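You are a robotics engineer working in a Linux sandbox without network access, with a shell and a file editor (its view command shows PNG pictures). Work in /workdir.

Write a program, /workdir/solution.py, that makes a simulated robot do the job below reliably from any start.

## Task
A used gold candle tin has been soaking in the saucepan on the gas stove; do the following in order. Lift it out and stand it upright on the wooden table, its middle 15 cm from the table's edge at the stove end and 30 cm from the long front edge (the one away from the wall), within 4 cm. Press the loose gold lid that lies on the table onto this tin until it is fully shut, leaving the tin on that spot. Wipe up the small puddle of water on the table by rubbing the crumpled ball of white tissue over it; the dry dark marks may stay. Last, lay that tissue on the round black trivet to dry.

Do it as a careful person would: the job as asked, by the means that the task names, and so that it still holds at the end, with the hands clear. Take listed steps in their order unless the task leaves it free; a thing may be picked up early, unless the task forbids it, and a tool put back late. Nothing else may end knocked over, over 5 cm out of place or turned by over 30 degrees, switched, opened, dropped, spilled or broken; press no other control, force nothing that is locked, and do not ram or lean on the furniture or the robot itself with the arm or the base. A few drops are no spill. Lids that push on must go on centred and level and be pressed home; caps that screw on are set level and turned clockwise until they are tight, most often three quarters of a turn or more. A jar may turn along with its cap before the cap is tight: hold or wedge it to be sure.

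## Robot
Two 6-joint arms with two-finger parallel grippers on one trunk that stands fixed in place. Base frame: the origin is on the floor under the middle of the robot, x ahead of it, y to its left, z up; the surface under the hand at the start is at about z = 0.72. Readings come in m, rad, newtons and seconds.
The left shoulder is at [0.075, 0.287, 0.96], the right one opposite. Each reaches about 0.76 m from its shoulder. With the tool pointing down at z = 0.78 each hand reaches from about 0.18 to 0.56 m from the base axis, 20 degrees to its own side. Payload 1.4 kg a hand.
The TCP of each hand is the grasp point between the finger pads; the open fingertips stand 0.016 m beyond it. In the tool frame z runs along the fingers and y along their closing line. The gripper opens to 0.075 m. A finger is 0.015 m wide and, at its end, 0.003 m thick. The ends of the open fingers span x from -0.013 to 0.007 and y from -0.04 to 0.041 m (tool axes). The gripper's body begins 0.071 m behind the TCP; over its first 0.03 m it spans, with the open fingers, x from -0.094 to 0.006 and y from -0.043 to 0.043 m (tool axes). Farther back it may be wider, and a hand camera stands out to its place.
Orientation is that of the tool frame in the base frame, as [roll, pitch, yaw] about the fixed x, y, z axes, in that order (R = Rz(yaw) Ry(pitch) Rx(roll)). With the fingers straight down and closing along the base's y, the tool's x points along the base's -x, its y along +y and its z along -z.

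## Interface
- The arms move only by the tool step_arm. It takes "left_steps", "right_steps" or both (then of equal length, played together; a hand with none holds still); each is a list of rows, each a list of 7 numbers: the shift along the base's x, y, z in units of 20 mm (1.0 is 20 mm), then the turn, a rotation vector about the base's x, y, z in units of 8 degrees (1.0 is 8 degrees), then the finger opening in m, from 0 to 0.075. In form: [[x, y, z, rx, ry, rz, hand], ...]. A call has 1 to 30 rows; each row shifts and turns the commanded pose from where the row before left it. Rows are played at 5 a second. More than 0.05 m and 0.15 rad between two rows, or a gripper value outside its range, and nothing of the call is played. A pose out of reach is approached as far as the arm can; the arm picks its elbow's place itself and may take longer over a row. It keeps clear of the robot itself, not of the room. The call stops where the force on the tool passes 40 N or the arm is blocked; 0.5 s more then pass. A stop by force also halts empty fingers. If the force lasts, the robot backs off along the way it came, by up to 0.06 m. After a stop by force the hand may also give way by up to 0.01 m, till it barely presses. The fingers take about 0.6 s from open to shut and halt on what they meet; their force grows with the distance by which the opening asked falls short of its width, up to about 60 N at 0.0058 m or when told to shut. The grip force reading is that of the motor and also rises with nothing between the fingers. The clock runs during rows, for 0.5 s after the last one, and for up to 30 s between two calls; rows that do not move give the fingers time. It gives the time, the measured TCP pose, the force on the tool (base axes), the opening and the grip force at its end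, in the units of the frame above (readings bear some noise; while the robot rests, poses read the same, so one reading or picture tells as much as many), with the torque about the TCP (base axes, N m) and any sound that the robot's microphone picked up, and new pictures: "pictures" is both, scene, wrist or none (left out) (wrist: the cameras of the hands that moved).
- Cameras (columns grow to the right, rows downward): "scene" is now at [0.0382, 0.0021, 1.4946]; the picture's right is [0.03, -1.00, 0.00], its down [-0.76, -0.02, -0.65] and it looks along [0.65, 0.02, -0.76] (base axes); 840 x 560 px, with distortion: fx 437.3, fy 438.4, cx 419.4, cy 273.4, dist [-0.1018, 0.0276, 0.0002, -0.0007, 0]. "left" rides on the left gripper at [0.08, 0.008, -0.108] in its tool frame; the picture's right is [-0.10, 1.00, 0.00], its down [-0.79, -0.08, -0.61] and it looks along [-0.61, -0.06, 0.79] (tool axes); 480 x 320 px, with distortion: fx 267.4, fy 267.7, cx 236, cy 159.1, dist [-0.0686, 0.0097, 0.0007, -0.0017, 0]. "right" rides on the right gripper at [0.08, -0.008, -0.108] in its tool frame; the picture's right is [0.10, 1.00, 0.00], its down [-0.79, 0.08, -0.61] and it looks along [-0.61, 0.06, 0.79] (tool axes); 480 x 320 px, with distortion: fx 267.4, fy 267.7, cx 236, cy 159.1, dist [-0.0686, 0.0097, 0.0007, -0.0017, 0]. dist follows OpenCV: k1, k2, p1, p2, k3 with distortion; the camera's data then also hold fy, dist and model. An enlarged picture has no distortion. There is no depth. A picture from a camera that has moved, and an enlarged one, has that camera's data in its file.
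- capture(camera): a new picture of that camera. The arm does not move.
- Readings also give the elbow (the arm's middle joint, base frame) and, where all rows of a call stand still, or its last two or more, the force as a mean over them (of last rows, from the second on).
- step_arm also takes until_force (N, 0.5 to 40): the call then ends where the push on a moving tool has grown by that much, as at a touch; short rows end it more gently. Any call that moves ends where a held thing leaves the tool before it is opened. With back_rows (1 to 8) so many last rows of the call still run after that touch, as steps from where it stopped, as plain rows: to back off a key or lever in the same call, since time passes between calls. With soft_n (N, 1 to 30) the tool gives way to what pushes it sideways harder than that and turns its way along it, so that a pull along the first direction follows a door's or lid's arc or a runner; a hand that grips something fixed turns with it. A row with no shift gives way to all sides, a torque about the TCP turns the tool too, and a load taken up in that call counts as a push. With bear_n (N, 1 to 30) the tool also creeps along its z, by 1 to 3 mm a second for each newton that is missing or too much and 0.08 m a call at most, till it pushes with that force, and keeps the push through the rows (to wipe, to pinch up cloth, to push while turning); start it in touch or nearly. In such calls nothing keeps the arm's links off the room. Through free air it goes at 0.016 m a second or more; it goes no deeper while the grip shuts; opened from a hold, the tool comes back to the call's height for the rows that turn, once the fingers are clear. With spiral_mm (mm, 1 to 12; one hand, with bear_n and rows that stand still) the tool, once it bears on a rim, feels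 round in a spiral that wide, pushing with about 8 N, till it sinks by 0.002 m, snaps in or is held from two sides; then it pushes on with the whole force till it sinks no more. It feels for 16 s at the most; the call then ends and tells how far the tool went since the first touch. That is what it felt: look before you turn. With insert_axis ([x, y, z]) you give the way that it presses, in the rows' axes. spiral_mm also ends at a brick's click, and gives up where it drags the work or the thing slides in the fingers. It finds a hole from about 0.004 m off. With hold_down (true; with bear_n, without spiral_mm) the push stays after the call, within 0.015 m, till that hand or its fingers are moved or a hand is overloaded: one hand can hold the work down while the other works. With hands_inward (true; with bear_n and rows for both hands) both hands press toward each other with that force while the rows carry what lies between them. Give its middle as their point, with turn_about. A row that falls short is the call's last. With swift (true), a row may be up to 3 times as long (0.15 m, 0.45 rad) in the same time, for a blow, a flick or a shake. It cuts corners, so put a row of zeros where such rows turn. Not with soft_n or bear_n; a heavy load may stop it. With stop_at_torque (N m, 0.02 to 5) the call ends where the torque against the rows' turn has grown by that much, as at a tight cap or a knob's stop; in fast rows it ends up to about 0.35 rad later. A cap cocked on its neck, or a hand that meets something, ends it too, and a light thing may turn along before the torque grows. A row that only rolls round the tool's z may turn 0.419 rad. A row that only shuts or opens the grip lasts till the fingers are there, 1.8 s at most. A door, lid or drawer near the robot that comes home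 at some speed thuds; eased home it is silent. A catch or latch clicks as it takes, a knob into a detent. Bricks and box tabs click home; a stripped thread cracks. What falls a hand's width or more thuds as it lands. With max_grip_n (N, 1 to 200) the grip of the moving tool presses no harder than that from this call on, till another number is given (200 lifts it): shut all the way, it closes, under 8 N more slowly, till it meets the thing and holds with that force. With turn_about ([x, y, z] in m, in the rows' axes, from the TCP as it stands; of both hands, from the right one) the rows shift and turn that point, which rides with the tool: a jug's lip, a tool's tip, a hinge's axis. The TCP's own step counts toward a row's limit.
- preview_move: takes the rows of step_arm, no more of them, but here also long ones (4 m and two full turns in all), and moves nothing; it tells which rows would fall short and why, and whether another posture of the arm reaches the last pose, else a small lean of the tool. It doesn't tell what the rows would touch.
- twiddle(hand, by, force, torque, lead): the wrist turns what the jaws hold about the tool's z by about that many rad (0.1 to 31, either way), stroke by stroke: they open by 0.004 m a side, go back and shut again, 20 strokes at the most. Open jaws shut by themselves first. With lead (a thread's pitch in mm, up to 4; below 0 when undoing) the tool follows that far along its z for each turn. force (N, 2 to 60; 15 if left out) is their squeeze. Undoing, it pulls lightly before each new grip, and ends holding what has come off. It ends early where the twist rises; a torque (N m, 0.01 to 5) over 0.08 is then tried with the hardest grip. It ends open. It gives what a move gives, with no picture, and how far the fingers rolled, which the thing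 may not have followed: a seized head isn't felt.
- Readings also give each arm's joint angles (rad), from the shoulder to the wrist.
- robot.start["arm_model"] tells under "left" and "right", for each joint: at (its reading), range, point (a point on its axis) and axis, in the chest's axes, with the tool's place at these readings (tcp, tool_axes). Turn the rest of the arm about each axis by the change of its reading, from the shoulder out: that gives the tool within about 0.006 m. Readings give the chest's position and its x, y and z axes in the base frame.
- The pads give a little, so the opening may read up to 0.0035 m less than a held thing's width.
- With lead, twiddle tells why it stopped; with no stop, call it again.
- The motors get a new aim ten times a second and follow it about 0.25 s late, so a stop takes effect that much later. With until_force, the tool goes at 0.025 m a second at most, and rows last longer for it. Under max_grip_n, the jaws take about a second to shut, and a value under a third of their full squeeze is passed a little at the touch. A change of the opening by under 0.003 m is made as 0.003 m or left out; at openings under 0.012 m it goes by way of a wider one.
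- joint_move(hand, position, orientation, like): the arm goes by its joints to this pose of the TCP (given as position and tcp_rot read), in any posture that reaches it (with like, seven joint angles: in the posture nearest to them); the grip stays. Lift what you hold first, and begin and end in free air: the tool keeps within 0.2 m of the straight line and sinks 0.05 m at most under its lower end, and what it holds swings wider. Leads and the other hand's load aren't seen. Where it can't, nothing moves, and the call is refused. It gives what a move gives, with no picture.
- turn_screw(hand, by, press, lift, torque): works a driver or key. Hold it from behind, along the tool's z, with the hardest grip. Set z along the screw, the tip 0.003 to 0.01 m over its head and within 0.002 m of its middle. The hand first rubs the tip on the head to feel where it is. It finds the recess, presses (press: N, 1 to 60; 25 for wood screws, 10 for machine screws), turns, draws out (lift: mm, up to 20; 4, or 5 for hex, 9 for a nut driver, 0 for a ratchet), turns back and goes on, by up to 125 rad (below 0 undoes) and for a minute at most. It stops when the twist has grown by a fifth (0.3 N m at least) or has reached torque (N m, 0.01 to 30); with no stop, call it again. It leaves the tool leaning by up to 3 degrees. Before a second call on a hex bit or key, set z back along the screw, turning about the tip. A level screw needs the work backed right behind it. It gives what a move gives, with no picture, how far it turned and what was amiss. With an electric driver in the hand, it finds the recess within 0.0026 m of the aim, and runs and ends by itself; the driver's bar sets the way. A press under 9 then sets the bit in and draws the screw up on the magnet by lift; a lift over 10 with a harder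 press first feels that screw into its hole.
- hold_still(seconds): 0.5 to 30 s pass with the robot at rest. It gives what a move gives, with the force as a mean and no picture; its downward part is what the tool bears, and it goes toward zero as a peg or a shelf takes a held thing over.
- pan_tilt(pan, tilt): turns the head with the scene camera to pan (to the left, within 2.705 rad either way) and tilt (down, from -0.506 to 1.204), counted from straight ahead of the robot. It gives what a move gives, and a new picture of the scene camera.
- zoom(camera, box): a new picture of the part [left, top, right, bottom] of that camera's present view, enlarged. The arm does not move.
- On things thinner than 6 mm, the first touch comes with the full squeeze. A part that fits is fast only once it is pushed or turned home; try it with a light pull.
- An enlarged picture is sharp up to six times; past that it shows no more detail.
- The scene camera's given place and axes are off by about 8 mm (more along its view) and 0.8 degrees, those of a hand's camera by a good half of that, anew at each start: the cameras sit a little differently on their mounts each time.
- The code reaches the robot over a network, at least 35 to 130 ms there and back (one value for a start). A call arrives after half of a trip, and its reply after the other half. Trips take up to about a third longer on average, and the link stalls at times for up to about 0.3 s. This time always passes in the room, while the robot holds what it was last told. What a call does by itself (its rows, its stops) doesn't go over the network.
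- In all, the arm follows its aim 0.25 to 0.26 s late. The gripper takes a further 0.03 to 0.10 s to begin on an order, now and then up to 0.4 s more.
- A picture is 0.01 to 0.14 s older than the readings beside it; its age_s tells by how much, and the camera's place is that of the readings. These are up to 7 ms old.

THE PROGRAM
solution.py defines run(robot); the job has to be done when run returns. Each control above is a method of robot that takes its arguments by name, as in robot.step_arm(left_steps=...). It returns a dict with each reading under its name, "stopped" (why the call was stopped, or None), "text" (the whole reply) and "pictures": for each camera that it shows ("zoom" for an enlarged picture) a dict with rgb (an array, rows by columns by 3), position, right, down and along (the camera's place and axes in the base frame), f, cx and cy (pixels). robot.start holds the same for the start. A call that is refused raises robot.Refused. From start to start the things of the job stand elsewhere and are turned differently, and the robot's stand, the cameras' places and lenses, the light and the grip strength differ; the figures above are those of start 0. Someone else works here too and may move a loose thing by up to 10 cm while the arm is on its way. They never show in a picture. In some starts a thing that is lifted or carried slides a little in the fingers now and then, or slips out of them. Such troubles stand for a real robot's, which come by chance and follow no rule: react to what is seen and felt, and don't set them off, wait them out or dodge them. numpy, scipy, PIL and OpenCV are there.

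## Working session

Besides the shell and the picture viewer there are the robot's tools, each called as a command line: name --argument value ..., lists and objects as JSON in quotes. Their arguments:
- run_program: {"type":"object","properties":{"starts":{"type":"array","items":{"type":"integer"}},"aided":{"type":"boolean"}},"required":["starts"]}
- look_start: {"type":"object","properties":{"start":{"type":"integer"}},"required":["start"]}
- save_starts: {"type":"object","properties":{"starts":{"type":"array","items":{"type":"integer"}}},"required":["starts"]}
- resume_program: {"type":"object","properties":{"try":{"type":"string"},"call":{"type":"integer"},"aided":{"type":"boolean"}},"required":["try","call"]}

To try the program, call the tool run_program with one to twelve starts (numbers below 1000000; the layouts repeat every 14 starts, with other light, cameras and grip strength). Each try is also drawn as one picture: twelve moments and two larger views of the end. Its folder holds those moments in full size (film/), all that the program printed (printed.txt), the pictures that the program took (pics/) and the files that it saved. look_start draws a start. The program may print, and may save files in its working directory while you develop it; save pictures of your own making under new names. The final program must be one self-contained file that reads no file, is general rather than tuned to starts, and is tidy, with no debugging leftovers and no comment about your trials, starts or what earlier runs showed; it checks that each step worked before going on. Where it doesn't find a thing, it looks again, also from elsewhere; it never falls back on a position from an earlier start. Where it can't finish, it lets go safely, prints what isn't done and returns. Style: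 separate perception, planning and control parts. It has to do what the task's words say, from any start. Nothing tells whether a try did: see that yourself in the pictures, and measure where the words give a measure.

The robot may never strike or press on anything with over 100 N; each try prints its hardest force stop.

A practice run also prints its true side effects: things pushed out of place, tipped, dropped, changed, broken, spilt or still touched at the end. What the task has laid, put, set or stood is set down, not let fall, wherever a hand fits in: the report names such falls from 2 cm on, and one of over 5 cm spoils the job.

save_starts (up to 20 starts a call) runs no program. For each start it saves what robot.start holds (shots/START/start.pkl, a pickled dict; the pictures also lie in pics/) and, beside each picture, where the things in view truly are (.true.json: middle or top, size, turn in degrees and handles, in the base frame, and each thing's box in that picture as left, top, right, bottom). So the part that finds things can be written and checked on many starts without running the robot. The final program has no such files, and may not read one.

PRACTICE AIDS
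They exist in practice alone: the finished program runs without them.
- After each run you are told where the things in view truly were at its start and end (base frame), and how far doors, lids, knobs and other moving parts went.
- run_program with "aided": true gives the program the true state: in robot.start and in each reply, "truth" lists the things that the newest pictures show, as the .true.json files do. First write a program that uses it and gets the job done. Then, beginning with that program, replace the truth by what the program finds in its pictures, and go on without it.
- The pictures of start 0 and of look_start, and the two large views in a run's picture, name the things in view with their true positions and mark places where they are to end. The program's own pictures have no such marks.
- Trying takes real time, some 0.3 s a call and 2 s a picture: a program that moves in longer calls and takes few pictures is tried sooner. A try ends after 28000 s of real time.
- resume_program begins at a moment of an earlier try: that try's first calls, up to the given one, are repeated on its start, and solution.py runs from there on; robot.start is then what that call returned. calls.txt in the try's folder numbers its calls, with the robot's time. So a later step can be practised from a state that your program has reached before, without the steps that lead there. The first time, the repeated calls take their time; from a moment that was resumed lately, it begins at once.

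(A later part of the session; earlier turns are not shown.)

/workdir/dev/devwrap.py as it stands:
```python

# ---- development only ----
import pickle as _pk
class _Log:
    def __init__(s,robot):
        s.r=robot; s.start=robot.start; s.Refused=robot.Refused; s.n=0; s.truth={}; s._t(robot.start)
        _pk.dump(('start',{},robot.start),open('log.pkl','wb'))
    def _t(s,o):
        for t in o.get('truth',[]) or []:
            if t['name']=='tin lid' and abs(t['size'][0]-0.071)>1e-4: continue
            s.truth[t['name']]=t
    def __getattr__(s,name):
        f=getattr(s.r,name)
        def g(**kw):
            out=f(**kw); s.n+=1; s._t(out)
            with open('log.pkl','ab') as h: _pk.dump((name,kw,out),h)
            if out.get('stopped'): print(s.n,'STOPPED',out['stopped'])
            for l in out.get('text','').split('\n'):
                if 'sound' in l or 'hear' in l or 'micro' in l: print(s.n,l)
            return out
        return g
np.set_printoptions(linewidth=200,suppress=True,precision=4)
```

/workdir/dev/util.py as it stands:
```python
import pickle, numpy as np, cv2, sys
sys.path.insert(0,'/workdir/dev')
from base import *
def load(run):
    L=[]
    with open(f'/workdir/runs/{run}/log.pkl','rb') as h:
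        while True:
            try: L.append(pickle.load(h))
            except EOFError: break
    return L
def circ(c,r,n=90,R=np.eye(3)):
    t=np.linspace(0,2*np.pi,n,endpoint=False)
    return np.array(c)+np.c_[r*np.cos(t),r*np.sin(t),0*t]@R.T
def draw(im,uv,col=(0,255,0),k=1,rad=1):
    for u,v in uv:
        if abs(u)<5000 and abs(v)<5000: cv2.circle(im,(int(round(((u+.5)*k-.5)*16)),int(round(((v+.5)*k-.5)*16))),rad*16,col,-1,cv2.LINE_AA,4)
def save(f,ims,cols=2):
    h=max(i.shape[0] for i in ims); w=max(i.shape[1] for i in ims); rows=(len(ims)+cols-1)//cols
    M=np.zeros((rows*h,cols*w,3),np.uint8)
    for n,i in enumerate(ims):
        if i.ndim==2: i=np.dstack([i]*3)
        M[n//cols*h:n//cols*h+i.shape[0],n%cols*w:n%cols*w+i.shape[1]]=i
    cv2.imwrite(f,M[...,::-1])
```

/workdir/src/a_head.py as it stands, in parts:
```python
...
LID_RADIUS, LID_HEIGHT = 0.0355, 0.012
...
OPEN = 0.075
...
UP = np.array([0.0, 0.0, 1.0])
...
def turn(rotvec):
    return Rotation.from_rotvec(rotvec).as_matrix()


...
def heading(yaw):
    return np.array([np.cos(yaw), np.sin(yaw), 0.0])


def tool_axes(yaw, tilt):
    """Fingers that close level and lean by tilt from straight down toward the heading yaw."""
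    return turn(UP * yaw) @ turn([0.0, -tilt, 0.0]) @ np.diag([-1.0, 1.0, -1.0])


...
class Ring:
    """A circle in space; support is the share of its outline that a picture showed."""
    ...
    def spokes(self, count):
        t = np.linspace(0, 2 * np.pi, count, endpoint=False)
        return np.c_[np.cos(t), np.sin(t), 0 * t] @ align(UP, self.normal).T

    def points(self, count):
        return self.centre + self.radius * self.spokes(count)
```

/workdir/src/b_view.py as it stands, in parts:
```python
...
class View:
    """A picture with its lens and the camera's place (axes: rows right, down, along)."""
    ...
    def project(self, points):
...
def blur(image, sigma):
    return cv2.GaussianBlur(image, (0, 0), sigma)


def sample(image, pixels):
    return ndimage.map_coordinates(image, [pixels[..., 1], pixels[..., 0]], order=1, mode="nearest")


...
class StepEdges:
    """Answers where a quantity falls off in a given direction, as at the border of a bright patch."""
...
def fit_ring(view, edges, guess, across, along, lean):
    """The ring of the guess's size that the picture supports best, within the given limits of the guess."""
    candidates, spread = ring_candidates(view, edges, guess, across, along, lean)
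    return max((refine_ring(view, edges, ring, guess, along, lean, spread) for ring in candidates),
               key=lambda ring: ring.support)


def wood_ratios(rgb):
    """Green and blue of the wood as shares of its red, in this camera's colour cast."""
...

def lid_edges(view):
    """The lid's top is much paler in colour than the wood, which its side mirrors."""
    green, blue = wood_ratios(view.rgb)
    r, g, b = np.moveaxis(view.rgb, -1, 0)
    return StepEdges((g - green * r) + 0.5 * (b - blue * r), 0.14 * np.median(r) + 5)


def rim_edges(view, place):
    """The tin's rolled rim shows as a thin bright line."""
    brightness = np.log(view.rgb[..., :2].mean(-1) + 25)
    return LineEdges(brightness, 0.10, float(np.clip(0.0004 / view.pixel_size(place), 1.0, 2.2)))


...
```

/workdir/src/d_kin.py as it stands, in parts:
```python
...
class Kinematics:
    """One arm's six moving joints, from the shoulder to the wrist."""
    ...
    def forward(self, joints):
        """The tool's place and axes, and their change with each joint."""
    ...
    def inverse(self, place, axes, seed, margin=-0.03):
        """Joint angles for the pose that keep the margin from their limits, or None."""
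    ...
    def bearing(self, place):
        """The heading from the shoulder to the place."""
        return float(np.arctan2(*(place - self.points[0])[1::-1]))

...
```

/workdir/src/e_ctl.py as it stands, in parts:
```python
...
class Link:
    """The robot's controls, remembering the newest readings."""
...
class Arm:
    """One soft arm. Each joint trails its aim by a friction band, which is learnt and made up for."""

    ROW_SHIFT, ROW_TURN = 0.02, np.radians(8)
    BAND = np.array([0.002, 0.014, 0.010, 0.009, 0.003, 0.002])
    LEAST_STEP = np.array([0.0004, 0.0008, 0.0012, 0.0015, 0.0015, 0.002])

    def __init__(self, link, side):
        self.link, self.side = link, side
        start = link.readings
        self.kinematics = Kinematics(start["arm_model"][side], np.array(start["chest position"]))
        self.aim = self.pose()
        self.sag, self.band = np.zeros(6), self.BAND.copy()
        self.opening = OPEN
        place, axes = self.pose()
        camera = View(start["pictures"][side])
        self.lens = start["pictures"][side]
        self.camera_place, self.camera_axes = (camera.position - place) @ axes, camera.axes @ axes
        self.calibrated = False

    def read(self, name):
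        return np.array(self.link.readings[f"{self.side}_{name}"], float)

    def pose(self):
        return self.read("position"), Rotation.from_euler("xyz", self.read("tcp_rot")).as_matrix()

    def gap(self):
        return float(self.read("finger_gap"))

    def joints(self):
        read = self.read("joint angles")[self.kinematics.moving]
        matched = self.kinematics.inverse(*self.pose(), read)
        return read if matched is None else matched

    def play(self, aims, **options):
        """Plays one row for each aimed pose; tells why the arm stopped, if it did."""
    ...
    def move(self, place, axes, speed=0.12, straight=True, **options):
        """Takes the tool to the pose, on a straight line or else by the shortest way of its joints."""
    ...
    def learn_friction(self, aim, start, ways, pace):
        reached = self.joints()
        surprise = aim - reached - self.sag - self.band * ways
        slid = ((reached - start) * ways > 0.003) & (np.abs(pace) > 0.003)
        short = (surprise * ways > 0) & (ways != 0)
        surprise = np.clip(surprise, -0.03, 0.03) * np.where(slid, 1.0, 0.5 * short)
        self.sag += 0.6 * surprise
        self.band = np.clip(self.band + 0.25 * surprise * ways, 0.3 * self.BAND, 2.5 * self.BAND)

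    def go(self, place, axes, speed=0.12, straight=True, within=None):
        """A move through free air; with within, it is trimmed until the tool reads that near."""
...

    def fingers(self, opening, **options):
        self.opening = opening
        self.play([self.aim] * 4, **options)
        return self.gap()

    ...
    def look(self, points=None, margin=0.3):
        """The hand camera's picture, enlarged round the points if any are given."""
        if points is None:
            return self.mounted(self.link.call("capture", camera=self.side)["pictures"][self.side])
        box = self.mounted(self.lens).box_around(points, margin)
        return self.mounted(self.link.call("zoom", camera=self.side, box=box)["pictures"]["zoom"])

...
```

```bash
cd /workdir; head -26 runs/005_start0/printed.txt | cut -c1-170; cat > dev/show.py <<'E'
import sys
from util import *
# show.py run cols width n...
L=load(sys.argv[1]); cols,w=int(sys.argv[2]),int(sys.argv[3]); ims=[]
ns=[int(a) for a in sys.argv[4:]] or [n for n,l in enumerate(L) if l[2].get('pictures')]
for n in ns:
    for c,p in L[n][2]['pictures'].items():
        im=cv2.resize(p['rgb'],(w,w*2//3),interpolation=cv2.INTER_AREA); cv2.putText(im,str(n),(4,16),0,0.55,(0,255,0),1); ims.append(im)
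save('/workdir/dev/a.png',ims,cols)
E
python3 - <<'E'
import sys; sys.path.insert(0,'dev')
from util import *
L=load('005_start0'); print([(n,l[1].get('camera')) for n,l in enumerate(L) if l[2].get('pictures')])
E
```

```text
tilt 22.0
[ 0.0796  0.0091 -0.1092] True [ 0.0782  0.0105 -0.1035]
10 tin sup 0.9 c [0.3889 0.2277 0.7978] n [-0.2  3.3] ring-tcp (fwd,lat,up) [  1.2  -0.6 -64.7] rot [-3.3 -0.7  0. ]
      err [-1.6 -1.1 -1.9] sag [-2. -7. -2.  2. -1. -3.] band [ 3. 12. 11.  7.  5.  4.]
12 tin sup 0.82 c [0.3897 0.2309 0.7993] n [0.  3.2] ring-tcp (fwd,lat,up) [  5.    4.3 -36.5] rot [-0.  -0.1  0.3]
      err [-0.   0.3  0.3] sag [-1. -7. -1.  0. -1. -0.] band [ 2. 12. 11.  8.  5.  3.]
14 tin sup 0.81 c [0.3894 0.2318 0.7989] n [0.2 3.2] ring-tcp (fwd,lat,up) [  2.6   0.5 -26.6] rot [0.1 0.1 0.2]
      err [-0.3 -0.3  0.6] sag [-1. -4. -2.  0. -1.  0.] band [ 2. 13. 10.  8.  5.  3.]
16 tin sup 0.82 c [0.3892 0.2318 0.7992] n [0.3 3.1] ring-tcp (fwd,lat,up) [  3.1   0.1 -24.4] rot [0.1 0.2 0. ]
      err [-1.2 -0.2 -0.3] sag [-2. -2. -8.  5. -1. -1.] band [ 2. 14.  8.  6.  5.  3.]
18 tin sup 0.86 c [0.389  0.2314 0.7991] n [0.3 3. ] ring-tcp (fwd,lat,up) [ 4.1 -0.2 10.2] rot [ 0.1  0.2 -0. ]
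gap 0.0663 22.6
   truth used tin [0.389, 0.233, 0.775] tilt 0 [0.748, 0.802]
21 held sup 0.79 c [0.3925 0.2311 0.9179] n [-0.1  3.3] ring-tcp (fwd,lat,up) [ 6.2 -0.3 11.1] rot [-0.   0.1 -0.1]
   truth used tin [0.391, 0.232, 0.893] tilt 0 [0.866, 0.92]
   truth used tin [0.451, -0.094, 0.77] tilt 5 [0.739, 0.801]
[ 0.4444 -0.0923  0.7938] [-6.7  6.7 -0.4]
25 STOPPED stopped in row 2 (left hand): the force on the tool changed by as much as was asked; the commanded pose now lies on the row's line, as far along as the tool go
stopped in row 2 (left hand): the force on the tool changed by as much as was asked; the commanded pose now lies on the row's line, as far along as the tool got
time: 41.2
left_position: [0.4453, -0.0912, 0.7923]
left_tcp_rot: [-3.14, 0.38, 2.349]
left_ft_force: [-4.2, 4.1, 0.2]
left_moment: [-0.04, -0.08, 0.0]
left_finger_gap: 0.065
left_grip_force: 23.3
[(0, None), (3, None), (6, 'left'), (10, 'left'), (12, 'left'), (14, 'left'), (16, 'left'), (18, 'left'), (21, 'left'), (24, 'scene'), (26, 'scene'), (30, 'scene'), (33, 'scene'), (34, 'scene'), (37, 'right'), (40, 'right'), (42, 'right'), (44, 'right'), (46, 'right'), (48, 'right'), (50, 'right'), (52, 'right'), (55, 'right'), (57, 'right'), (59, 'right'), (60, 'scene')]
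```

```bash
cd /workdir/dev; python3 show.py 005_start0 3 480 6 10 18 34 37 48 52 55 57 59 60 24
```

```text
(no output)
```

View /workdir/dev/a.png

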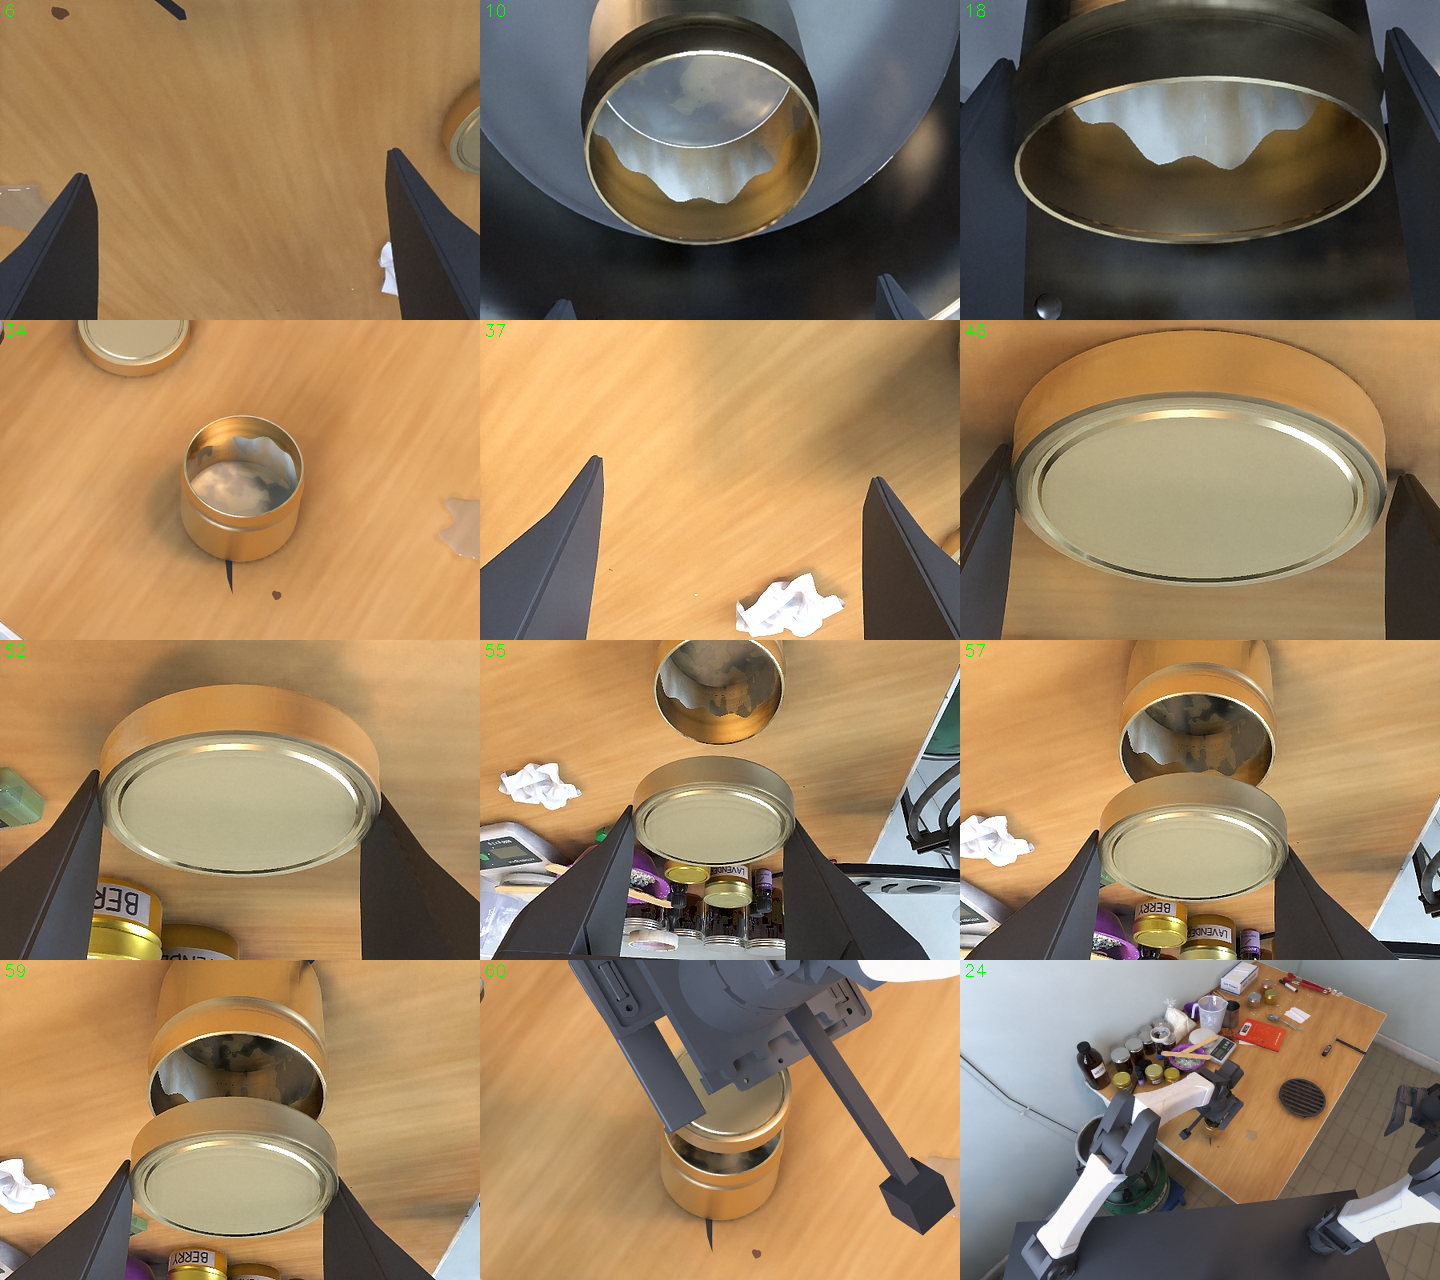

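```bash
cd /workdir; cat > dev/jl.py <<'E'
from util import load
import sys
exec(''.join(open('/workdir/src/'+f).read() for f in ['a_head.py','b_view.py','d_kin.py']))
np.set_printoptions(linewidth=200,suppress=True)
def hist(run,side):
    L=load(run); st=L[0][2]; K=Kinematics(st['arm_model'][side],np.array(st['chest position']))
    P=lambda o:(np.array(o[side+'_position']),Rotation.from_euler('xyz',o[side+'_tcp_rot']).as_matrix())
    p,R=P(st); out=[]; qprev=K.zero; aprev=K.zero
    for n,(name,kw,o) in enumerate(L):
        if name!='step_arm' or side+'_steps' not in kw: continue
        for r in kw[side+'_steps']:
            p=p+np.array(r[:3])*.02; R=turn(np.array(r[3:6])*np.radians(8))@R
        if o['stopped']: break
        qr=np.array(o[side+'_joint angles'])[K.moving]; q=K.inverse(*P(o),qr); a=K.inverse(p,R,qr)
        if q is None or a is None: continue
        J=K.forward(q)[2]; tau=J.T@np.r_[o[side+'_ft_force'],o[side+'_moment']]
        out.append((n,len(kw[side+'_steps']),q,q-qprev,a-q,tau,a-aprev)); qprev=q; aprev=a
    return out
if __name__=='__main__':
    H=hist('004_start0','right'); D=np.array([h[4] for h in H]); T=np.array([h[5] for h in H])
    for j in range(6):
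        c=np.polyfit(D[:,j],T[:,j],1); print(j,c.round(2),np.std(T[:,j]-np.polyval(c,D[:,j])).round(2))
    for side in('left','right'):
        for n,k,q,dq,lag,tau,da in hist('005_start0',side): print(n,k,'daim',(da*1e3).round()[:4],'dq',(dq*1e3).round()[:4],'lag',(lag*1e3).round(),'tau',tau.round(1)[:4])
E
cd dev; python3 jl.py
```

```text
0 [-88.53   0.02] 0.3
1 [-14.34   0.16] 0.74
2 [-132.26   -0.01] 0.85
3 [64.51  0.39] 0.75
4 [5.78 0.02] 0.1
5 [-13.4   -0.01] 0.04
1 17 daim [-1445.  -235.   298.  -235.] dq [-1434.  -225.   292.  -233.] lag [-11. -10.   6.  -2.  -9. -15.] tau [ 0.3 -0.5 -1.8 -1.1]
4 24 daim [1508.  775. -743. -239.] dq [1496.  751. -727. -239.] lag [  1.  15. -10.  -2.   5.   2.] tau [-1.  -0.2  0.1  0.3]
5 7 daim [   2.  114.  219. -314.] dq [   3.  109.  213. -322.] lag [ 1. 19. -4.  6.  4.  3.] tau [ 0.2 -1.1 -0.5  0. ]
7 7 daim [  -5. -138. -222.  332.] dq [  -3. -107. -208.  326.] lag [ -1. -12. -18.  13.   1.   5.] tau [-0.3  1.2  0.7  0.1]
8 10 daim [-598. -657.  938. -283.] dq [-600. -654.  898. -253.] lag [  1. -15.  21. -17.  -1.   7.] tau [ 0.2 -0.6 -1.7 -1.1]
9 5 daim [  13.  101.  163. -233.] dq [  13.   81.  172. -244.] lag [ 1.  6. 12. -6. -2.  1.] tau [-0.2 -0.4  0.1  0.4]
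11 5 daim [ -27.   32.   84. -138.] dq [ -21.   33.   88. -139.] lag [-5.  5.  8. -5. -6. -1.] tau [ 0.3 -0.6 -1.4 -0.7]
13 2 daim [-11.  33.  12. -45.] dq [-14.  32.  10. -43.] lag [-2.  6. 10. -8. -2. -2.] tau [ 0.1 -0.5 -0.3  0.1]
15 2 daim [-1.  7.  3. -8.] dq [ 0.  3.  5. -8.] lag [-3.  9.  8. -8.  5.  3.] tau [ 0.5 -0.7 -0.5 -0. ]
17 5 daim [  11.   99.   44. -139.] dq [   8.   94.   53. -148.] lag [-1. 13. -2.  1.  2.  2.] tau [-0.3 -1.1 -1.2 -0.4]
19 4 daim [ 0. -0.  0. -0.] dq [-2.  3.  0. -1.] lag [ 2. 11. -2.  2.  4.  2.] tau [-0.2 -0.2  0.   0.1]
20 10 daim [  -4. -278. -244.  490.] dq [  -0. -255. -239.  487.] lag [ -2. -12.  -7.   5.  -1.  -1.] tau [0.1 1.1 1.  0.1]
22 16 daim [  620.   857. -1217.   399.] dq [  616.   828. -1200.   388.] lag [  3.  18. -24.  16.   3.  -3.] tau [-0.6  1.7  2.5  2. ]
23 8 daim [   3.  173.   85. -273.] dq [   3.  179.   76. -253.] lag [  2.  12. -15.  -4.   1.  -3.] tau [0.1 1.8 2.9 2.3]
2 17 daim [-1400.  -213.   143.  -103.] dq [-1402.  -207.   142.  -103.] lag [ 2. -6.  0.  0. -7. -4.] tau [-0.   0.1 -0.4 -0.3]
35 16 daim [1098.  408. -133. -351.] dq [1099.  400. -132. -337.] lag [  1.   2.  -0. -14.   1.  -1.] tau [ 0.1 -0.1  0.5  0.6]
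36 6 daim [  -3.   97.  194. -295.] dq [  -1.   95.  188. -301.] lag [-2.  5.  6. -8. -4. -5.] tau [ 0.2 -0.6 -0.2  0.1]
38 11 daim [ 185.  465. -931.  327.] dq [ 182.  453. -902.  306.] lag [  1.  17. -23.  14. -14. -10.] tau [0.4 1.3 2.6 2.3]
39 5 daim [  22.  200. -165.  -62.] dq [  22.  196. -161.  -53.] lag [  1.  21. -28.   4. -11.   1.] tau [0.2 2.3 4.  3.7]
41 5 daim [  6.  78. -32. -32.] dq [  5.  85. -52. -21.] lag [  2.  14.  -8.  -7. -13.   1.] tau [-0.3  0.1  0.7  0.9]
43 3 daim [  0.  13.  42. -40.] dq [  3.  16.  37. -42.] lag [ -0.  11.  -2.  -5. -14.  -3.] tau [0.4 1.4 2.5 2.4]
45 2 daim [ -2.  -9. -14.  -3.] dq [ -1.   9. -38.   6.] lag [ -2.  -7.  21. -14. -11.  -6.] tau [-0.9 -1.5 -2.5 -2.4]
47 3 daim [ -3.  34.  50. -54.] dq [ -4.   6.  63. -53.] lag [ -1.  21.   8. -14.  -5.  -8.] tau [-0.1 -3.3 -3.2 -2.1]
49 4 daim [0. 0. 0. 0.] dq [ 0.  0.  1. -1.] lag [ -1.  21.   7. -13.  -5.  -8.] tau [0.4 0.1 1.3 1.6]
51 7 daim [  1. -84. -48. 126.] dq [  0. -47. -28. 107.] lag [  1. -16. -13.   6.  -2.  -3.] tau [-0.6  0.5 -0.1 -0.5]
53 5 daim [   0.    6. -184.  213.] dq [   1.  -24. -145.  193.] lag [ -0.  14. -51.  26.  -7.  -4.] tau [0.4 1.3 1.3 0.9]
54 9 daim [  65. -784. 1254. -592.] dq [  64. -750. 1188. -547.] lag [ -0. -20.  15. -18.  -4.  -3.] tau [-0.3 -0.6 -2.  -1.4]
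56 3 daim [ -3.  63.  54. -79.] dq [ -3.  32.  62. -80.] lag [ -1.  10.   7. -17. -10.  -6.] tau [-0.1 -1.2 -1.1 -0.3]
58 2 daim [  1.  25.  19. -51.] dq [  0.  31.  10. -40.] lag [ -1.   5.  16. -28. -11.   0.] tau [ 0.1 -1.1 -1.  -0.3]
```

```bash
cd /workdir; cat > dev/e5.py <<'E'
def run(robot):
    b=_Log(robot); link=Link(b); L,A=Arm(link,'left'),Arm(link,'right'); r=np.radians
    L.go(np.array([0.26,0.48,0.99]),tool_axes(r(20),r(10)),0.2,False)
    lid=np.array([0.58,-0.042,0.732]); yl=A.kinematics.bearing(lid)+r(25); tilt=r(26)
    A.go(lid+UP*0.12-0.03*heading(yl),tool_axes(yl,tilt),0.15,False)
    A.go(lid+UP*0.065-0.005*heading(yl),tool_axes(yl,tilt))
    K=A.kinematics; a=K.inverse(*A.aim,A.joints()); a0=a.copy(); print(a0)
    def step(d,rows=1,tag=''):
        a[:]+=np.array(d)*1e-3; A.play([K.forward(a)[:2]]*rows)
        q=A.read('joint angles')[K.moving]
        print(tag,'aim',((a-a0)*1e3).round()[1:4],'q',((q-a0)*1e3).round()[1:4],'lag',((a-q)*1e3).round()[1:4],'F',A.read('ft_force'))
    for k in range(2): step([0]*6,3,'hold')
    for d in [12]*5+[-12]*6+[30,-30,30,-30]: step([0,0,d,0,0,0],1,'elb')
    for k in range(2): step([0]*6,3,'hold')
    for d in [-10]*5+[10]*5: step([0,d,0,0,0,0],1,'sho')
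    for d in [-10]*3+[10]*4: step([0,0,0,d,0,0],1,'wri')
E
cat src/a_head.py src/b_view.py src/d_kin.py src/e_ctl.py dev/devwrap.py dev/e5.py > solution.py
```

```text
(no output)
```

run_program --starts '[0]' --aided true

```text
start 0: the program ran to its end; ended at 38 s after 39 calls; force stops 0; side effects: none; picture: runs/006_start0/film.png
truly, at the start (base frame, m): used tin middle [0.389, 0.233, 0.775], turned -45.0 degrees; table middle top [0.601, -0.177, 0.72], turned -45.0 degrees; crumpled tissue middle [0.658, -0.157, 0.729], its own corners [[0.613, -0.15, 0.726], [0.663, -0.19, 0.72], [0.699, -0.158, 0.72], [0.656, -0.124, 0.721]], 61% lying open; trivet top [0.556, -0.457, 0.738], turned -122.0 degrees; saucepan middle [0.431, 0.176, 0.785], turned -57.0 degrees; tin lid middle [0.58, -0.042, 0.726], turned -45.0 degrees; gas knob middle [0.272, 0.213, 0.644], turned to -0.0 degrees (shut 0.0, open -120.0)
truly, at the end (base frame, m): used tin middle [0.389, 0.233, 0.775], turned -45.0 degrees; crumpled tissue middle [0.658, -0.157, 0.729], its own corners [[0.613, -0.15, 0.726], [0.663, -0.19, 0.72], [0.699, -0.158, 0.72], [0.656, -0.124, 0.721]], 61% lying open; trivet top [0.556, -0.457, 0.738], turned -122.0 degrees; tin lid middle [0.58, -0.042, 0.726], turned -45.0 degrees; lighter middle [0.69, -0.062, 0.726], turned -15.0 degrees; tin lid middle [0.701, 0.035, 0.751], turned -43.0 degrees; candle tin middle [0.701, 0.035, 0.738], turned -43.0 degrees; lighter button middle [0.726, -0.066, 0.726], slid to -0.0 (shut 0.0, open 0.004); tin lid middle [0.704, 0.103, 0.769], turned -51.0 degrees; candle tin middle [0.704, 0.103, 0.747], turned -51.0 degrees; bottle cap middle [0.754, 0.054, 0.772], turned -60.0 degrees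; wooden stick middle [0.783, -0.025, 0.765], turned -103.0 degrees; oil bottle middle [0.754, 0.054, 0.749], turned -60.0 degrees; plastic bowl middle [0.78, -0.033, 0.742], turned -45.0 degrees; bottle cap middle [0.692, 0.158, 0.772], turned -37.0 degrees; oil bottle middle [0.692, 0.158, 0.749], turned -37.0 degrees
truly, parts that move: gas knob turns from 0 (shut) to -120 (open) degrees: -0 at the start, -0 to -0 on the way, -0 at the end; lighter button slides from 0 (shut) to 4 (open) mm: -0 at the start, -0 to -0 on the way, -0 at the end
 F [ 9.2  2.7 -0.2]
elb aim [ 0. 48.  0.] q [-12.  64.  -9.] lag [ 12. -16.   9.] F [ 8.3  2.7 -0.5]
elb aim [ 0. 60.  0.] q [-10.  71.  -1.] lag [ 10. -11.   1.] F [ 1.3  0.8 -0.1]
elb aim [ 0. 48.  0.] q [-9. 69. -9.] lag [  9. -21.   9.] F [-2.8 -0.5  0.2]
elb aim [ 0. 36.  0.] q [-9. 53. -4.] lag [  9. -17.   4.] F [ 8.   3.6 -0.8]
elb aim [ 0. 24.  0.] q [-9. 44. -9.] lag [  9. -20.   9.] F [3.  1.1 0.8]
elb aim [ 0. 12.  0.] q [-7. 10.  6.] lag [ 7.  2. -6.] F [-6.9 -3.2 -1.1]
elb aim [0. 0. 0.] q [-5.  6.  3.] lag [ 5. -6. -3.] F [-12.6  -5.9   0.9]
elb aim [  0. -12.   0.] q [-3. -8.  1.] lag [ 3. -4. -1.] F [-11.2  -5.1   0.2]
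elb aim [ 0. 18.  0.] q [-5. 25. -8.] lag [ 5. -7.  8.] F [10.8  4.7 -0.3]
elb aim [  0. -12.   0.] q [-3.  4. -2.] lag [  3. -16.   2.] F [-10.4  -5.2  -0.3]
elb aim [ 0. 18.  0.] q [ -7.  38. -15.] lag [  7. -20.  15.] F [-3.1 -1.1  0. ]
elb aim [  0. -12.   0.] q [-5. -4. -2.] lag [ 5. -8.  2.] F [-13.2  -6.1   1.5]
hold aim [  0. -12.   0.] q [-5. -4. -2.] lag [ 5. -8.  2.] F [-5.  -2.5  0.1]
hold aim [  0. -12.   0.] q [-5. -4. -2.] lag [ 5. -8.  2.] F [-5.6 -2.6 -0.1]
sho aim [-10. -12.   0.] q [-9. -3. -6.] lag [-1. -9.  6.] F [-3.  -1.4 -0.1]
sho aim [-20. -12.   0.] q [-12.  -4.  -2.] lag [-8. -8.  2.] F [-2.6  0.  -0.6]
sho aim [-30. -12.   0.] q [-16.  -4.  -1.] lag [-14.  -8.   1.] F [-8.5 -4.1 -1.9]
sho aim [-40. -12.   0.] q [-21.  -6.   1.] lag [-19.  -6.  -1.] F [ 4.8  2.1 -2.3]
sho aim [-50. -12.   0.] q [-30.  -8.   1.] lag [-20.  -4.  -1.] F [13.   5.3 -1.2]
sho aim [-40. -12.   0.] q [-35. -13.   6.] lag [-5.  1. -6.] F [ 4.4  2.2 -0.4]
sho aim [-30. -12.   0.] q [-33. -20.   6.] lag [ 3.  8. -6.] F [3.8 0.7 1. ]
sho aim [-20. -12.   0.] q [-30.   3.  -8.] lag [ 10. -15.   8.] F [-11.1  -5.1  -0.8]
sho aim [-10. -12.   0.] q [-21.  -8.   1.] lag [11. -4. -1.] F [-13.5  -6.3   0.9]
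sho aim [  0. -12.   0.] q [ -5. -22.   6.] lag [ 5. 10. -6.] F [-0.5 -0.5  1. ]
wri aim [  0. -12. -10.] q [ -7.  -3. -15.] lag [ 7. -9.  5.] F [3.9 1.4 0.5]
wri aim [  0. -12. -20.] q [ -7.  -8. -18.] lag [ 7. -4. -2.] F [10.   3.9 -0.8]
wri aim [  0. -12. -30.] q [ -5.  -6. -30.] lag [ 5. -6.  0.] F [3.5 2.5 0. ]
wri aim [  0. -12. -20.] q [ -5.  -3. -27.] lag [ 5. -9.  7.] F [1.1 0.4 0.2]
wri aim [  0. -12. -10.] q [-3. -6. -8.] lag [ 3. -6. -2.] F [-11.8  -6.3  -0.5]
wri aim [  0. -12.   0.] q [-5. -4. -9.] lag [ 5. -8.  9.] F [ 2.4  0.7 -1.4]
wri aim [  0. -12.  10.] q [ -2. -17.  13.] lag [ 2.  5. -3.] F [ 0.9 -0.4  0.9]
```

```bash
cd /workdir; head -20 runs/006_start0/printed.txt
```

```text
[ 0.4328  1.2056  0.7064  0.8142  1.3736 -0.4237]
hold aim [0. 0. 0.] q [-19.  20.   5.] lag [ 19. -20.  -5.] F [-8.  -3.9  0.2]
hold aim [0. 0. 0.] q [-19.  20.   5.] lag [ 19. -20.  -5.] F [-6.8 -3.7  0.4]
elb aim [ 0. 12.  0.] q [-17.  31.  -8.] lag [ 17. -19.   8.] F [-11.8  -6.1  -0.2]
elb aim [ 0. 24.  0.] q [-14.  25.  -1.] lag [14. -1.  1.] F [3.2 1.5 0.2]
elb aim [ 0. 36.  0.] q [-12.  51. -13.] lag [ 12. -15.  13.] F [ 9.2  2.7 -0.2]
elb aim [ 0. 48.  0.] q [-12.  64.  -9.] lag [ 12. -16.   9.] F [ 8.3  2.7 -0.5]
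elb aim [ 0. 60.  0.] q [-10.  71.  -1.] lag [ 10. -11.   1.] F [ 1.3  0.8 -0.1]
elb aim [ 0. 48.  0.] q [-9. 69. -9.] lag [  9. -21.   9.] F [-2.8 -0.5  0.2]
elb aim [ 0. 36.  0.] q [-9. 53. -4.] lag [  9. -17.   4.] F [ 8.   3.6 -0.8]
elb aim [ 0. 24.  0.] q [-9. 44. -9.] lag [  9. -20.   9.] F [3.  1.1 0.8]
elb aim [ 0. 12.  0.] q [-7. 10.  6.] lag [ 7.  2. -6.] F [-6.9 -3.2 -1.1]
elb aim [0. 0. 0.] q [-5.  6.  3.] lag [ 5. -6. -3.] F [-12.6  -5.9   0.9]
elb aim [  0. -12.   0.] q [-3. -8.  1.] lag [ 3. -4. -1.] F [-11.2  -5.1   0.2]
elb aim [ 0. 18.  0.] q [-5. 25. -8.] lag [ 5. -7.  8.] F [10.8  4.7 -0.3]
elb aim [  0. -12.   0.] q [-3.  4. -2.] lag [  3. -16.   2.] F [-10.4  -5.2  -0.3]
elb aim [ 0. 18.  0.] q [ -7.  38. -15.] lag [  7. -20.  15.] F [-3.1 -1.1  0. ]
elb aim [  0. -12.   0.] q [-5. -4. -2.] lag [ 5. -8.  2.] F [-13.2  -6.1   1.5]
hold aim [  0. -12.   0.] q [-5. -4. -2.] lag [ 5. -8.  2.] F [-5.  -2.5  0.1]
hold aim [  0. -12.   0.] q [-5. -4. -2.] lag [ 5. -8.  2.] F [-5.6 -2.6 -0.1]
```

```bash
cd /workdir; cat > dev/t.py <<'E'
from util import load,draw,save
exec(open('src/a_head.py').read()+open('src/b_view.py').read())
np.set_printoptions(linewidth=200,suppress=True)
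L=load('005_start0'); ims=[]
def tv(n):
    k=n
    while 'right_position' not in L[k][2]: k-=1
    o=L[k][2]; p=np.array(o['right_position']); R=Rotation.from_euler('xyz',o['right_tcp_rot']).as_matrix()
    st=L[0][2]; R0=Rotation.from_euler('xyz',st['right_tcp_rot']).as_matrix()
    A=View(st['pictures']['right']).axes@R0
    return View(L[n][2]['pictures']['zoom'],p+R@np.array([0.0827,-0.0128,-0.1179]),A@R.T),p,R
for n,c in [(42,(0.5816,-0.0374,0.7282)),(48,(0.582,-0.0379,0.7276)),(52,(0.573,-0.0403,0.7575))]:
    v,p,R=tv(n); g=Ring(np.array(c),UP,LID_RADIUS); r=fit_ring(v,lid_edges(v),g,0.005,0.005,0.05)
    rad=np.linspace(0.026,0.039,131)
    sp=r.spokes(700); P=r.centre+rad[:,None,None]*sp[None]
    uv=v.project(P); im=np.dstack([sample(v.rgb[...,i],uv) for i in range(3)]).astype(np.uint8); im=cv2.resize(im,None,fx=2,fy=2)
    for x in (0.030,0.0325,0.0355): im[int(round((x-0.026)*2e4)),::8]=(255,0,0)
    ims.append(im); print(r)
save('dev/a.png',ims,1)
E
python3 dev/t.py
```

```text
Ring(centre=array([ 0.58166891, -0.03733298,  0.72825067]), normal=array([0.00777097, 0.00000242, 0.99996981]), radius=0.0355, support=0.9609548582084789)
Ring(centre=array([ 0.5823005 , -0.03779649,  0.72746698]), normal=array([0.03129098, 0.01827792, 0.99934318]), radius=0.0355, support=0.48664336180789347)
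Ring(centre=array([ 0.57300623, -0.04029021,  0.75749082]), normal=array([0.03077328, 0.01510411, 0.99941226]), radius=0.0355, support=0.7371442302478647)
```

View /workdir/dev/a.png

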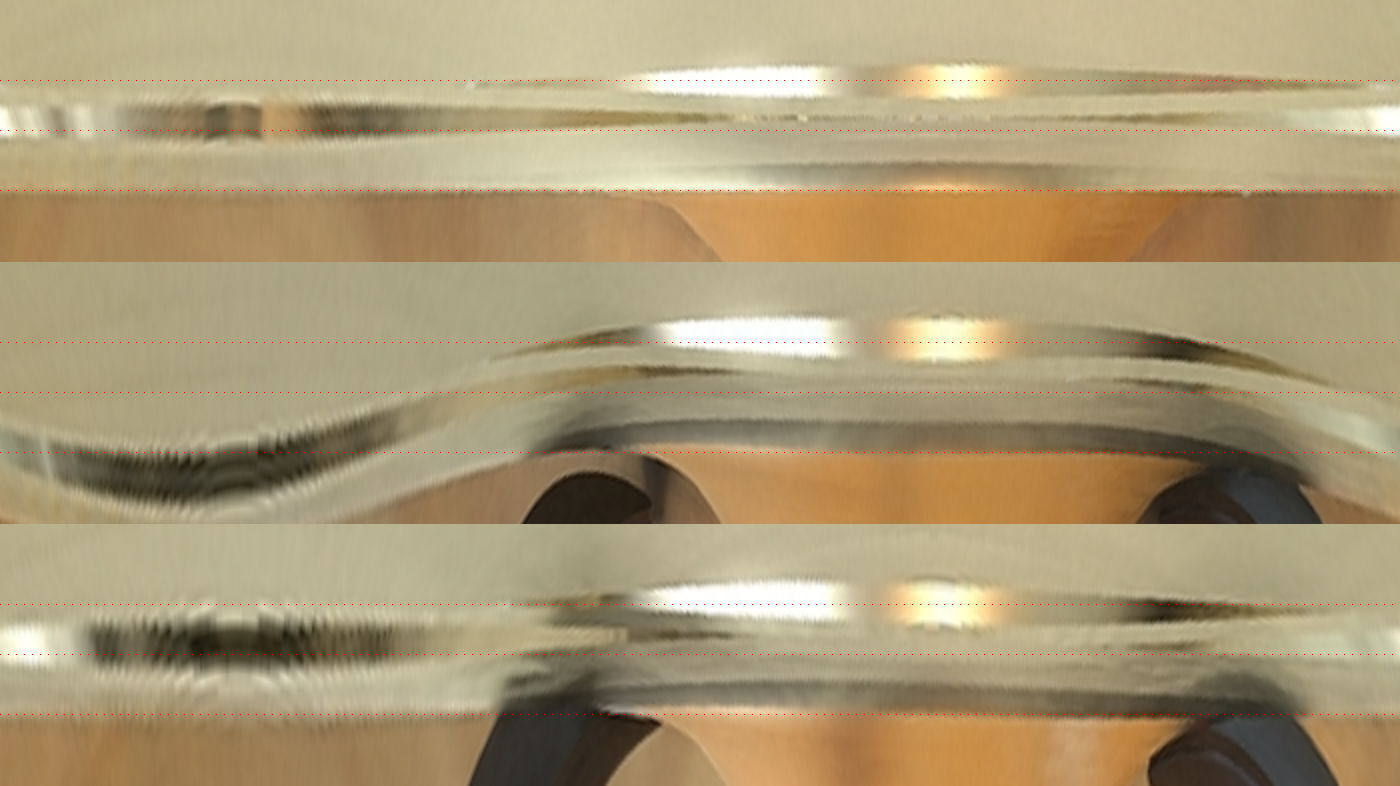

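```bash
cd /workdir; python3 - <<'E'
s=open('src/b_view.py').read()
a=s.index('def lid_edges'); b=s.index('def rim_edges')
s=s[:a]+'''def paleness(rgb):
    """How much less orange each pixel is than the wood; shade and light leave it alone."""
    green, blue = wood_ratios(rgb)
    r, g, b = np.moveaxis(blur(rgb, 0.8) + 6, -1, 0)
    return np.log(g / r / green) + 0.5 * np.log(b / r / blue)


def lid_edges(view, _place):
    """The lid's top is much paler than the wood, which its side mirrors."""
    return StepEdges(np.clip(paleness(view.rgb), -0.1, 0.55), 0.22)


'''+s[b:]
open('src/b_view.py','w').write(s)
s=open('src/e_ctl.py').read()
s=s.replace("self.sag += 0.6 * surprise","self.sag += 0.35 * surprise").replace("self.band + 0.25 * surprise * ways","self.band + 0.1 * surprise * ways")
s=s.replace('''    def fingers(self''','''    def bearing_aim(self, joints, force):
        """The aim with which the tool, resting on something at these joints, pushes with the force."""
        torques = self.kinematics.forward(joints)[2][:3].T @ force
        stretch = torques / self.STIFFNESS
        return self.kinematics.forward(joints + self.sag + stretch + np.clip(stretch, -self.band, self.band))[:2]

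    def relax(self):
        """Takes the load off the joints without moving the tool."""
        self.play([self.kinematics.forward(self.joints() + self.sag)[:2]])

    def fingers(self''').replace('''    LEAST_STEP =''','''    STIFFNESS = np.array([80.0, 80.0, 80.0, 40.0, 20.0, 20.0])
    LEAST_STEP =''')
open('src/e_ctl.py','w').write(s)
E
cat > dev/e6.py <<'E'
OFF=(0.0,0.0)
def tr(b,*names):
    print('   truth',[(n,b.truth[n]['centre'],b.truth[n].get('tilt')) for n in names])
def run(robot):
    b=_Log(robot); now=robot.start; print(list(now.keys()))
    old=_pk.load(open('/workdir/runs/005_start0/log.pkl','rb'))[2]
    b.start=old; link=Link(b); A=Arm(link,'right'); link.readings=now; A.aim=A.pose(); A.opening=0.0; r=np.radians
    A.camera_place=np.array([0.0827,-0.0128,-0.1179])
    def st(tag):
        p,R=A.pose(); A.look(Ring(p-UP*0.02,UP,0.05).points(8),0.1); l,t=b.truth['tin lid'],b.truth['used tin']
        print(b.n,tag,'tcp',p,'F',A.read('ft_force'),'gap',A.gap(),'lid-tin',((np.array(l['centre'])-t['centre'])*1e3).round(),l['tilt'],'tin',t['centre'],t['tilt'])
        return np.array(l['centre'])-t['centre']
    p,R=A.pose(); d=st('start')
    for k in range(6):
        p=A.pose()[0]; A.move(p+[OFF[0]-d[0],OFF[1]-d[1],-0.004],R,0.03); d=st('align')
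        if d[2]<0.039: break
    p=A.pose()[0]
    for k in range(1,8):
        A.move(p-UP*0.003*k,R,0.03); st('down')
    q=A.joints()
    for f in (5,10,15,20,25,30,0):
        A.play([A.bearing_aim(q,-UP*f)]*3); st(f'press{f}')
    A.relax(); A.fingers(OPEN); st('open')
    A.go(A.pose()[0]+UP*0.04,R,0.05); st('up')
E
cat src/a_head.py src/b_view.py src/d_kin.py src/e_ctl.py dev/devwrap.py dev/e6.py > solution.py
```

```text
(no output)
```

resume_program --try "005_start0" --call 58 --aided true

```text
start 0: the program ran to its end; ended at 106 s after 40 calls; force stops 0; side effects: none; picture: runs/007_start0/film.png
truly, at the start (base frame, m): used tin middle [0.389, 0.233, 0.775], turned -45.0 degrees; table middle top [0.601, -0.177, 0.72], turned -45.0 degrees; crumpled tissue middle [0.658, -0.157, 0.729], its own corners [[0.613, -0.15, 0.726], [0.663, -0.19, 0.72], [0.699, -0.158, 0.72], [0.656, -0.124, 0.721]], 61% lying open; trivet top [0.556, -0.457, 0.738], turned -122.0 degrees; saucepan middle [0.431, 0.176, 0.785], turned -57.0 degrees; tin lid middle [0.58, -0.042, 0.726], turned -45.0 degrees; gas knob middle [0.272, 0.213, 0.644], turned to -0.0 degrees (shut 0.0, open -120.0)
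truly, at the end (base frame, m): used tin middle [0.438, -0.089, 0.747], turned -71.0 degrees; table middle top [0.601, -0.177, 0.72], turned -45.0 degrees; crumpled tissue middle [0.658, -0.157, 0.729], its own corners [[0.613, -0.15, 0.726], [0.663, -0.19, 0.72], [0.699, -0.158, 0.72], [0.656, -0.124, 0.721]], 61% lying open; tin lid middle [0.438, -0.089, 0.77], turned -67.0 degrees; lighter middle [0.69, -0.062, 0.726], turned -15.0 degrees; tin lid middle [0.701, 0.035, 0.751], turned -43.0 degrees; candle tin middle [0.701, 0.035, 0.738], turned -43.0 degrees; saucepan middle [0.431, 0.176, 0.785], turned -57.0 degrees; tin lid middle [0.704, 0.103, 0.769], turned -51.0 degrees; candle tin middle [0.704, 0.103, 0.747], turned -51.0 degrees; bottle cap middle [0.754, 0.054, 0.772], turned -60.0 degrees; pen cap middle [0.623, 0.198, 0.724], turned -108.0 degrees; plastic bowl middle [0.78, -0.033, 0.742], turned -45.0 degrees; oil bottle middle [0.754, 0.054, 0.749], turned -60.0 degrees; wooden stick middle [0.783, -0.025, 0.765], turned -103.0 degrees; bottle cap middle [0.692, 0.158, 0.772], turned -37.0 degrees
truly, parts that move: gas knob turns from 0 (shut) to -120 (open) degrees: -0 at the start, -0 to -0 on the way, -0 at the end
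, 'chest axes', 'head pan, tilt', 'truth', 'pictures', 'arm_model']
1 start tcp [ 0.4428 -0.0922  0.8181] F [ 0.6 -0.4  1.4] gap 0.0692 lid-tin [ 1.  0. 61.] 1 tin [0.443, -0.092, 0.747] 0
3 align tcp [ 0.4393 -0.0928  0.8063] F [-1.8 -0.8  1.7] gap 0.0692 lid-tin [-2. -1. 49.] 1 tin [0.443, -0.092, 0.747] 0
5 align tcp [ 0.4393 -0.0923  0.7976] F [-5.5 -3.2  1.9] gap 0.0692 lid-tin [-2. -1. 40.] 1 tin [0.443, -0.092, 0.747] 0
7 align tcp [ 0.4399 -0.0913  0.7904] F [2.3 2.3 1. ] gap 0.0692 lid-tin [-1.  0. 33.] 1 tin [0.443, -0.092, 0.747] 0
9 down tcp [ 0.4409 -0.0914  0.7894] F [2.  0.7 3. ] gap 0.0692 lid-tin [-1.  0. 32.] 1 tin [0.444, -0.092, 0.747] 0
11 down tcp [ 0.4382 -0.0909  0.7817] F [-1.  -0.3  1.2] gap 0.0692 lid-tin [ 0.  0. 24.] 1 tin [0.44, -0.092, 0.747] 0
13 down tcp [ 0.4421 -0.0897  0.7826] F [2.4 1.6 0.2] gap 0.0692 lid-tin [ 0.  0. 25.] 1 tin [0.443, -0.09, 0.747] 0
15 down tcp [ 0.4414 -0.0901  0.7814] F [-1.5 -0.3  3.1] gap 0.0692 lid-tin [ 0.  1. 25.] 1 tin [0.443, -0.09, 0.747] 0
17 down tcp [ 0.4415 -0.0895  0.781 ] F [-4.5 -2.1  6.3] gap 0.0692 lid-tin [ 0.  1. 24.] 1 tin [0.443, -0.09, 0.747] 0
19 down tcp [ 0.4425 -0.0902  0.7808] F [-3.4 -2.   7.3] gap 0.0692 lid-tin [ 1.  0. 24.] 0 tin [0.443, -0.089, 0.747] 0
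21 down tcp [ 0.4439 -0.0876  0.7802] F [-4.7 -2.5  8.6] gap 0.0692 lid-tin [ 0.  0. 24.] 0 tin [0.446, -0.088, 0.747] 0
23 press5 tcp [ 0.4438 -0.088   0.7798] F [-2.5 -1.5 12.4] gap 0.0692 lid-tin [ 0.  0. 24.] 0 tin [0.446, -0.088, 0.747] 0
24 heard: snap
25 press10 tcp [ 0.4429 -0.0881  0.7781] F [-3.4 -2.  16.9] gap 0.0692 lid-tin [ 0.  0. 23.] 0 tin [0.446, -0.088, 0.747] 0
27 press15 tcp [ 0.4429 -0.0882  0.7769] F [-4.3 -2.4 22.1] gap 0.0692 lid-tin [ 0.  0. 23.] 0 tin [0.446, -0.088, 0.747] 0
29 press20 tcp [ 0.443  -0.0887  0.7744] F [-5.1 -2.7 25.8] gap 0.0692 lid-tin [ 0.  0. 23.] 0 tin [0.446, -0.087, 0.747] 0
31 press25 tcp [ 0.4333 -0.0931  0.737 ] F [ 4.   1.9 12.4] gap 0.0667 lid-tin [ 0.  0. 23.] 0 tin [0.442, -0.089, 0.747] 0
33 press30 tcp [ 0.4318 -0.0944  0.7355] F [ 0.8  0.7 17.4] gap 0.0665 lid-tin [ 0.  0. 23.] 0 tin [0.442, -0.089, 0.747] 0
35 press0 tcp [ 0.4373 -0.0909  0.7633] F [ 2.3  0.8 -1.9] gap 0.0665 lid-tin [ 0.  0. 23.] 1 tin [0.443, -0.089, 0.77] 1
38 open tcp [ 0.4361 -0.092   0.7582] F [0.8 1.5 0.6] gap 0.075 lid-tin [ 0.  0. 23.] 0 tin [0.438, -0.089, 0.747] 0
40 up tcp [ 0.4355 -0.0916  0.7918] F [ 0.  -0.9 -2.3] gap 0.075 lid-tin [ 0.  0. 23.] 0 tin [0.438, -0.089, 0.747] 0
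```

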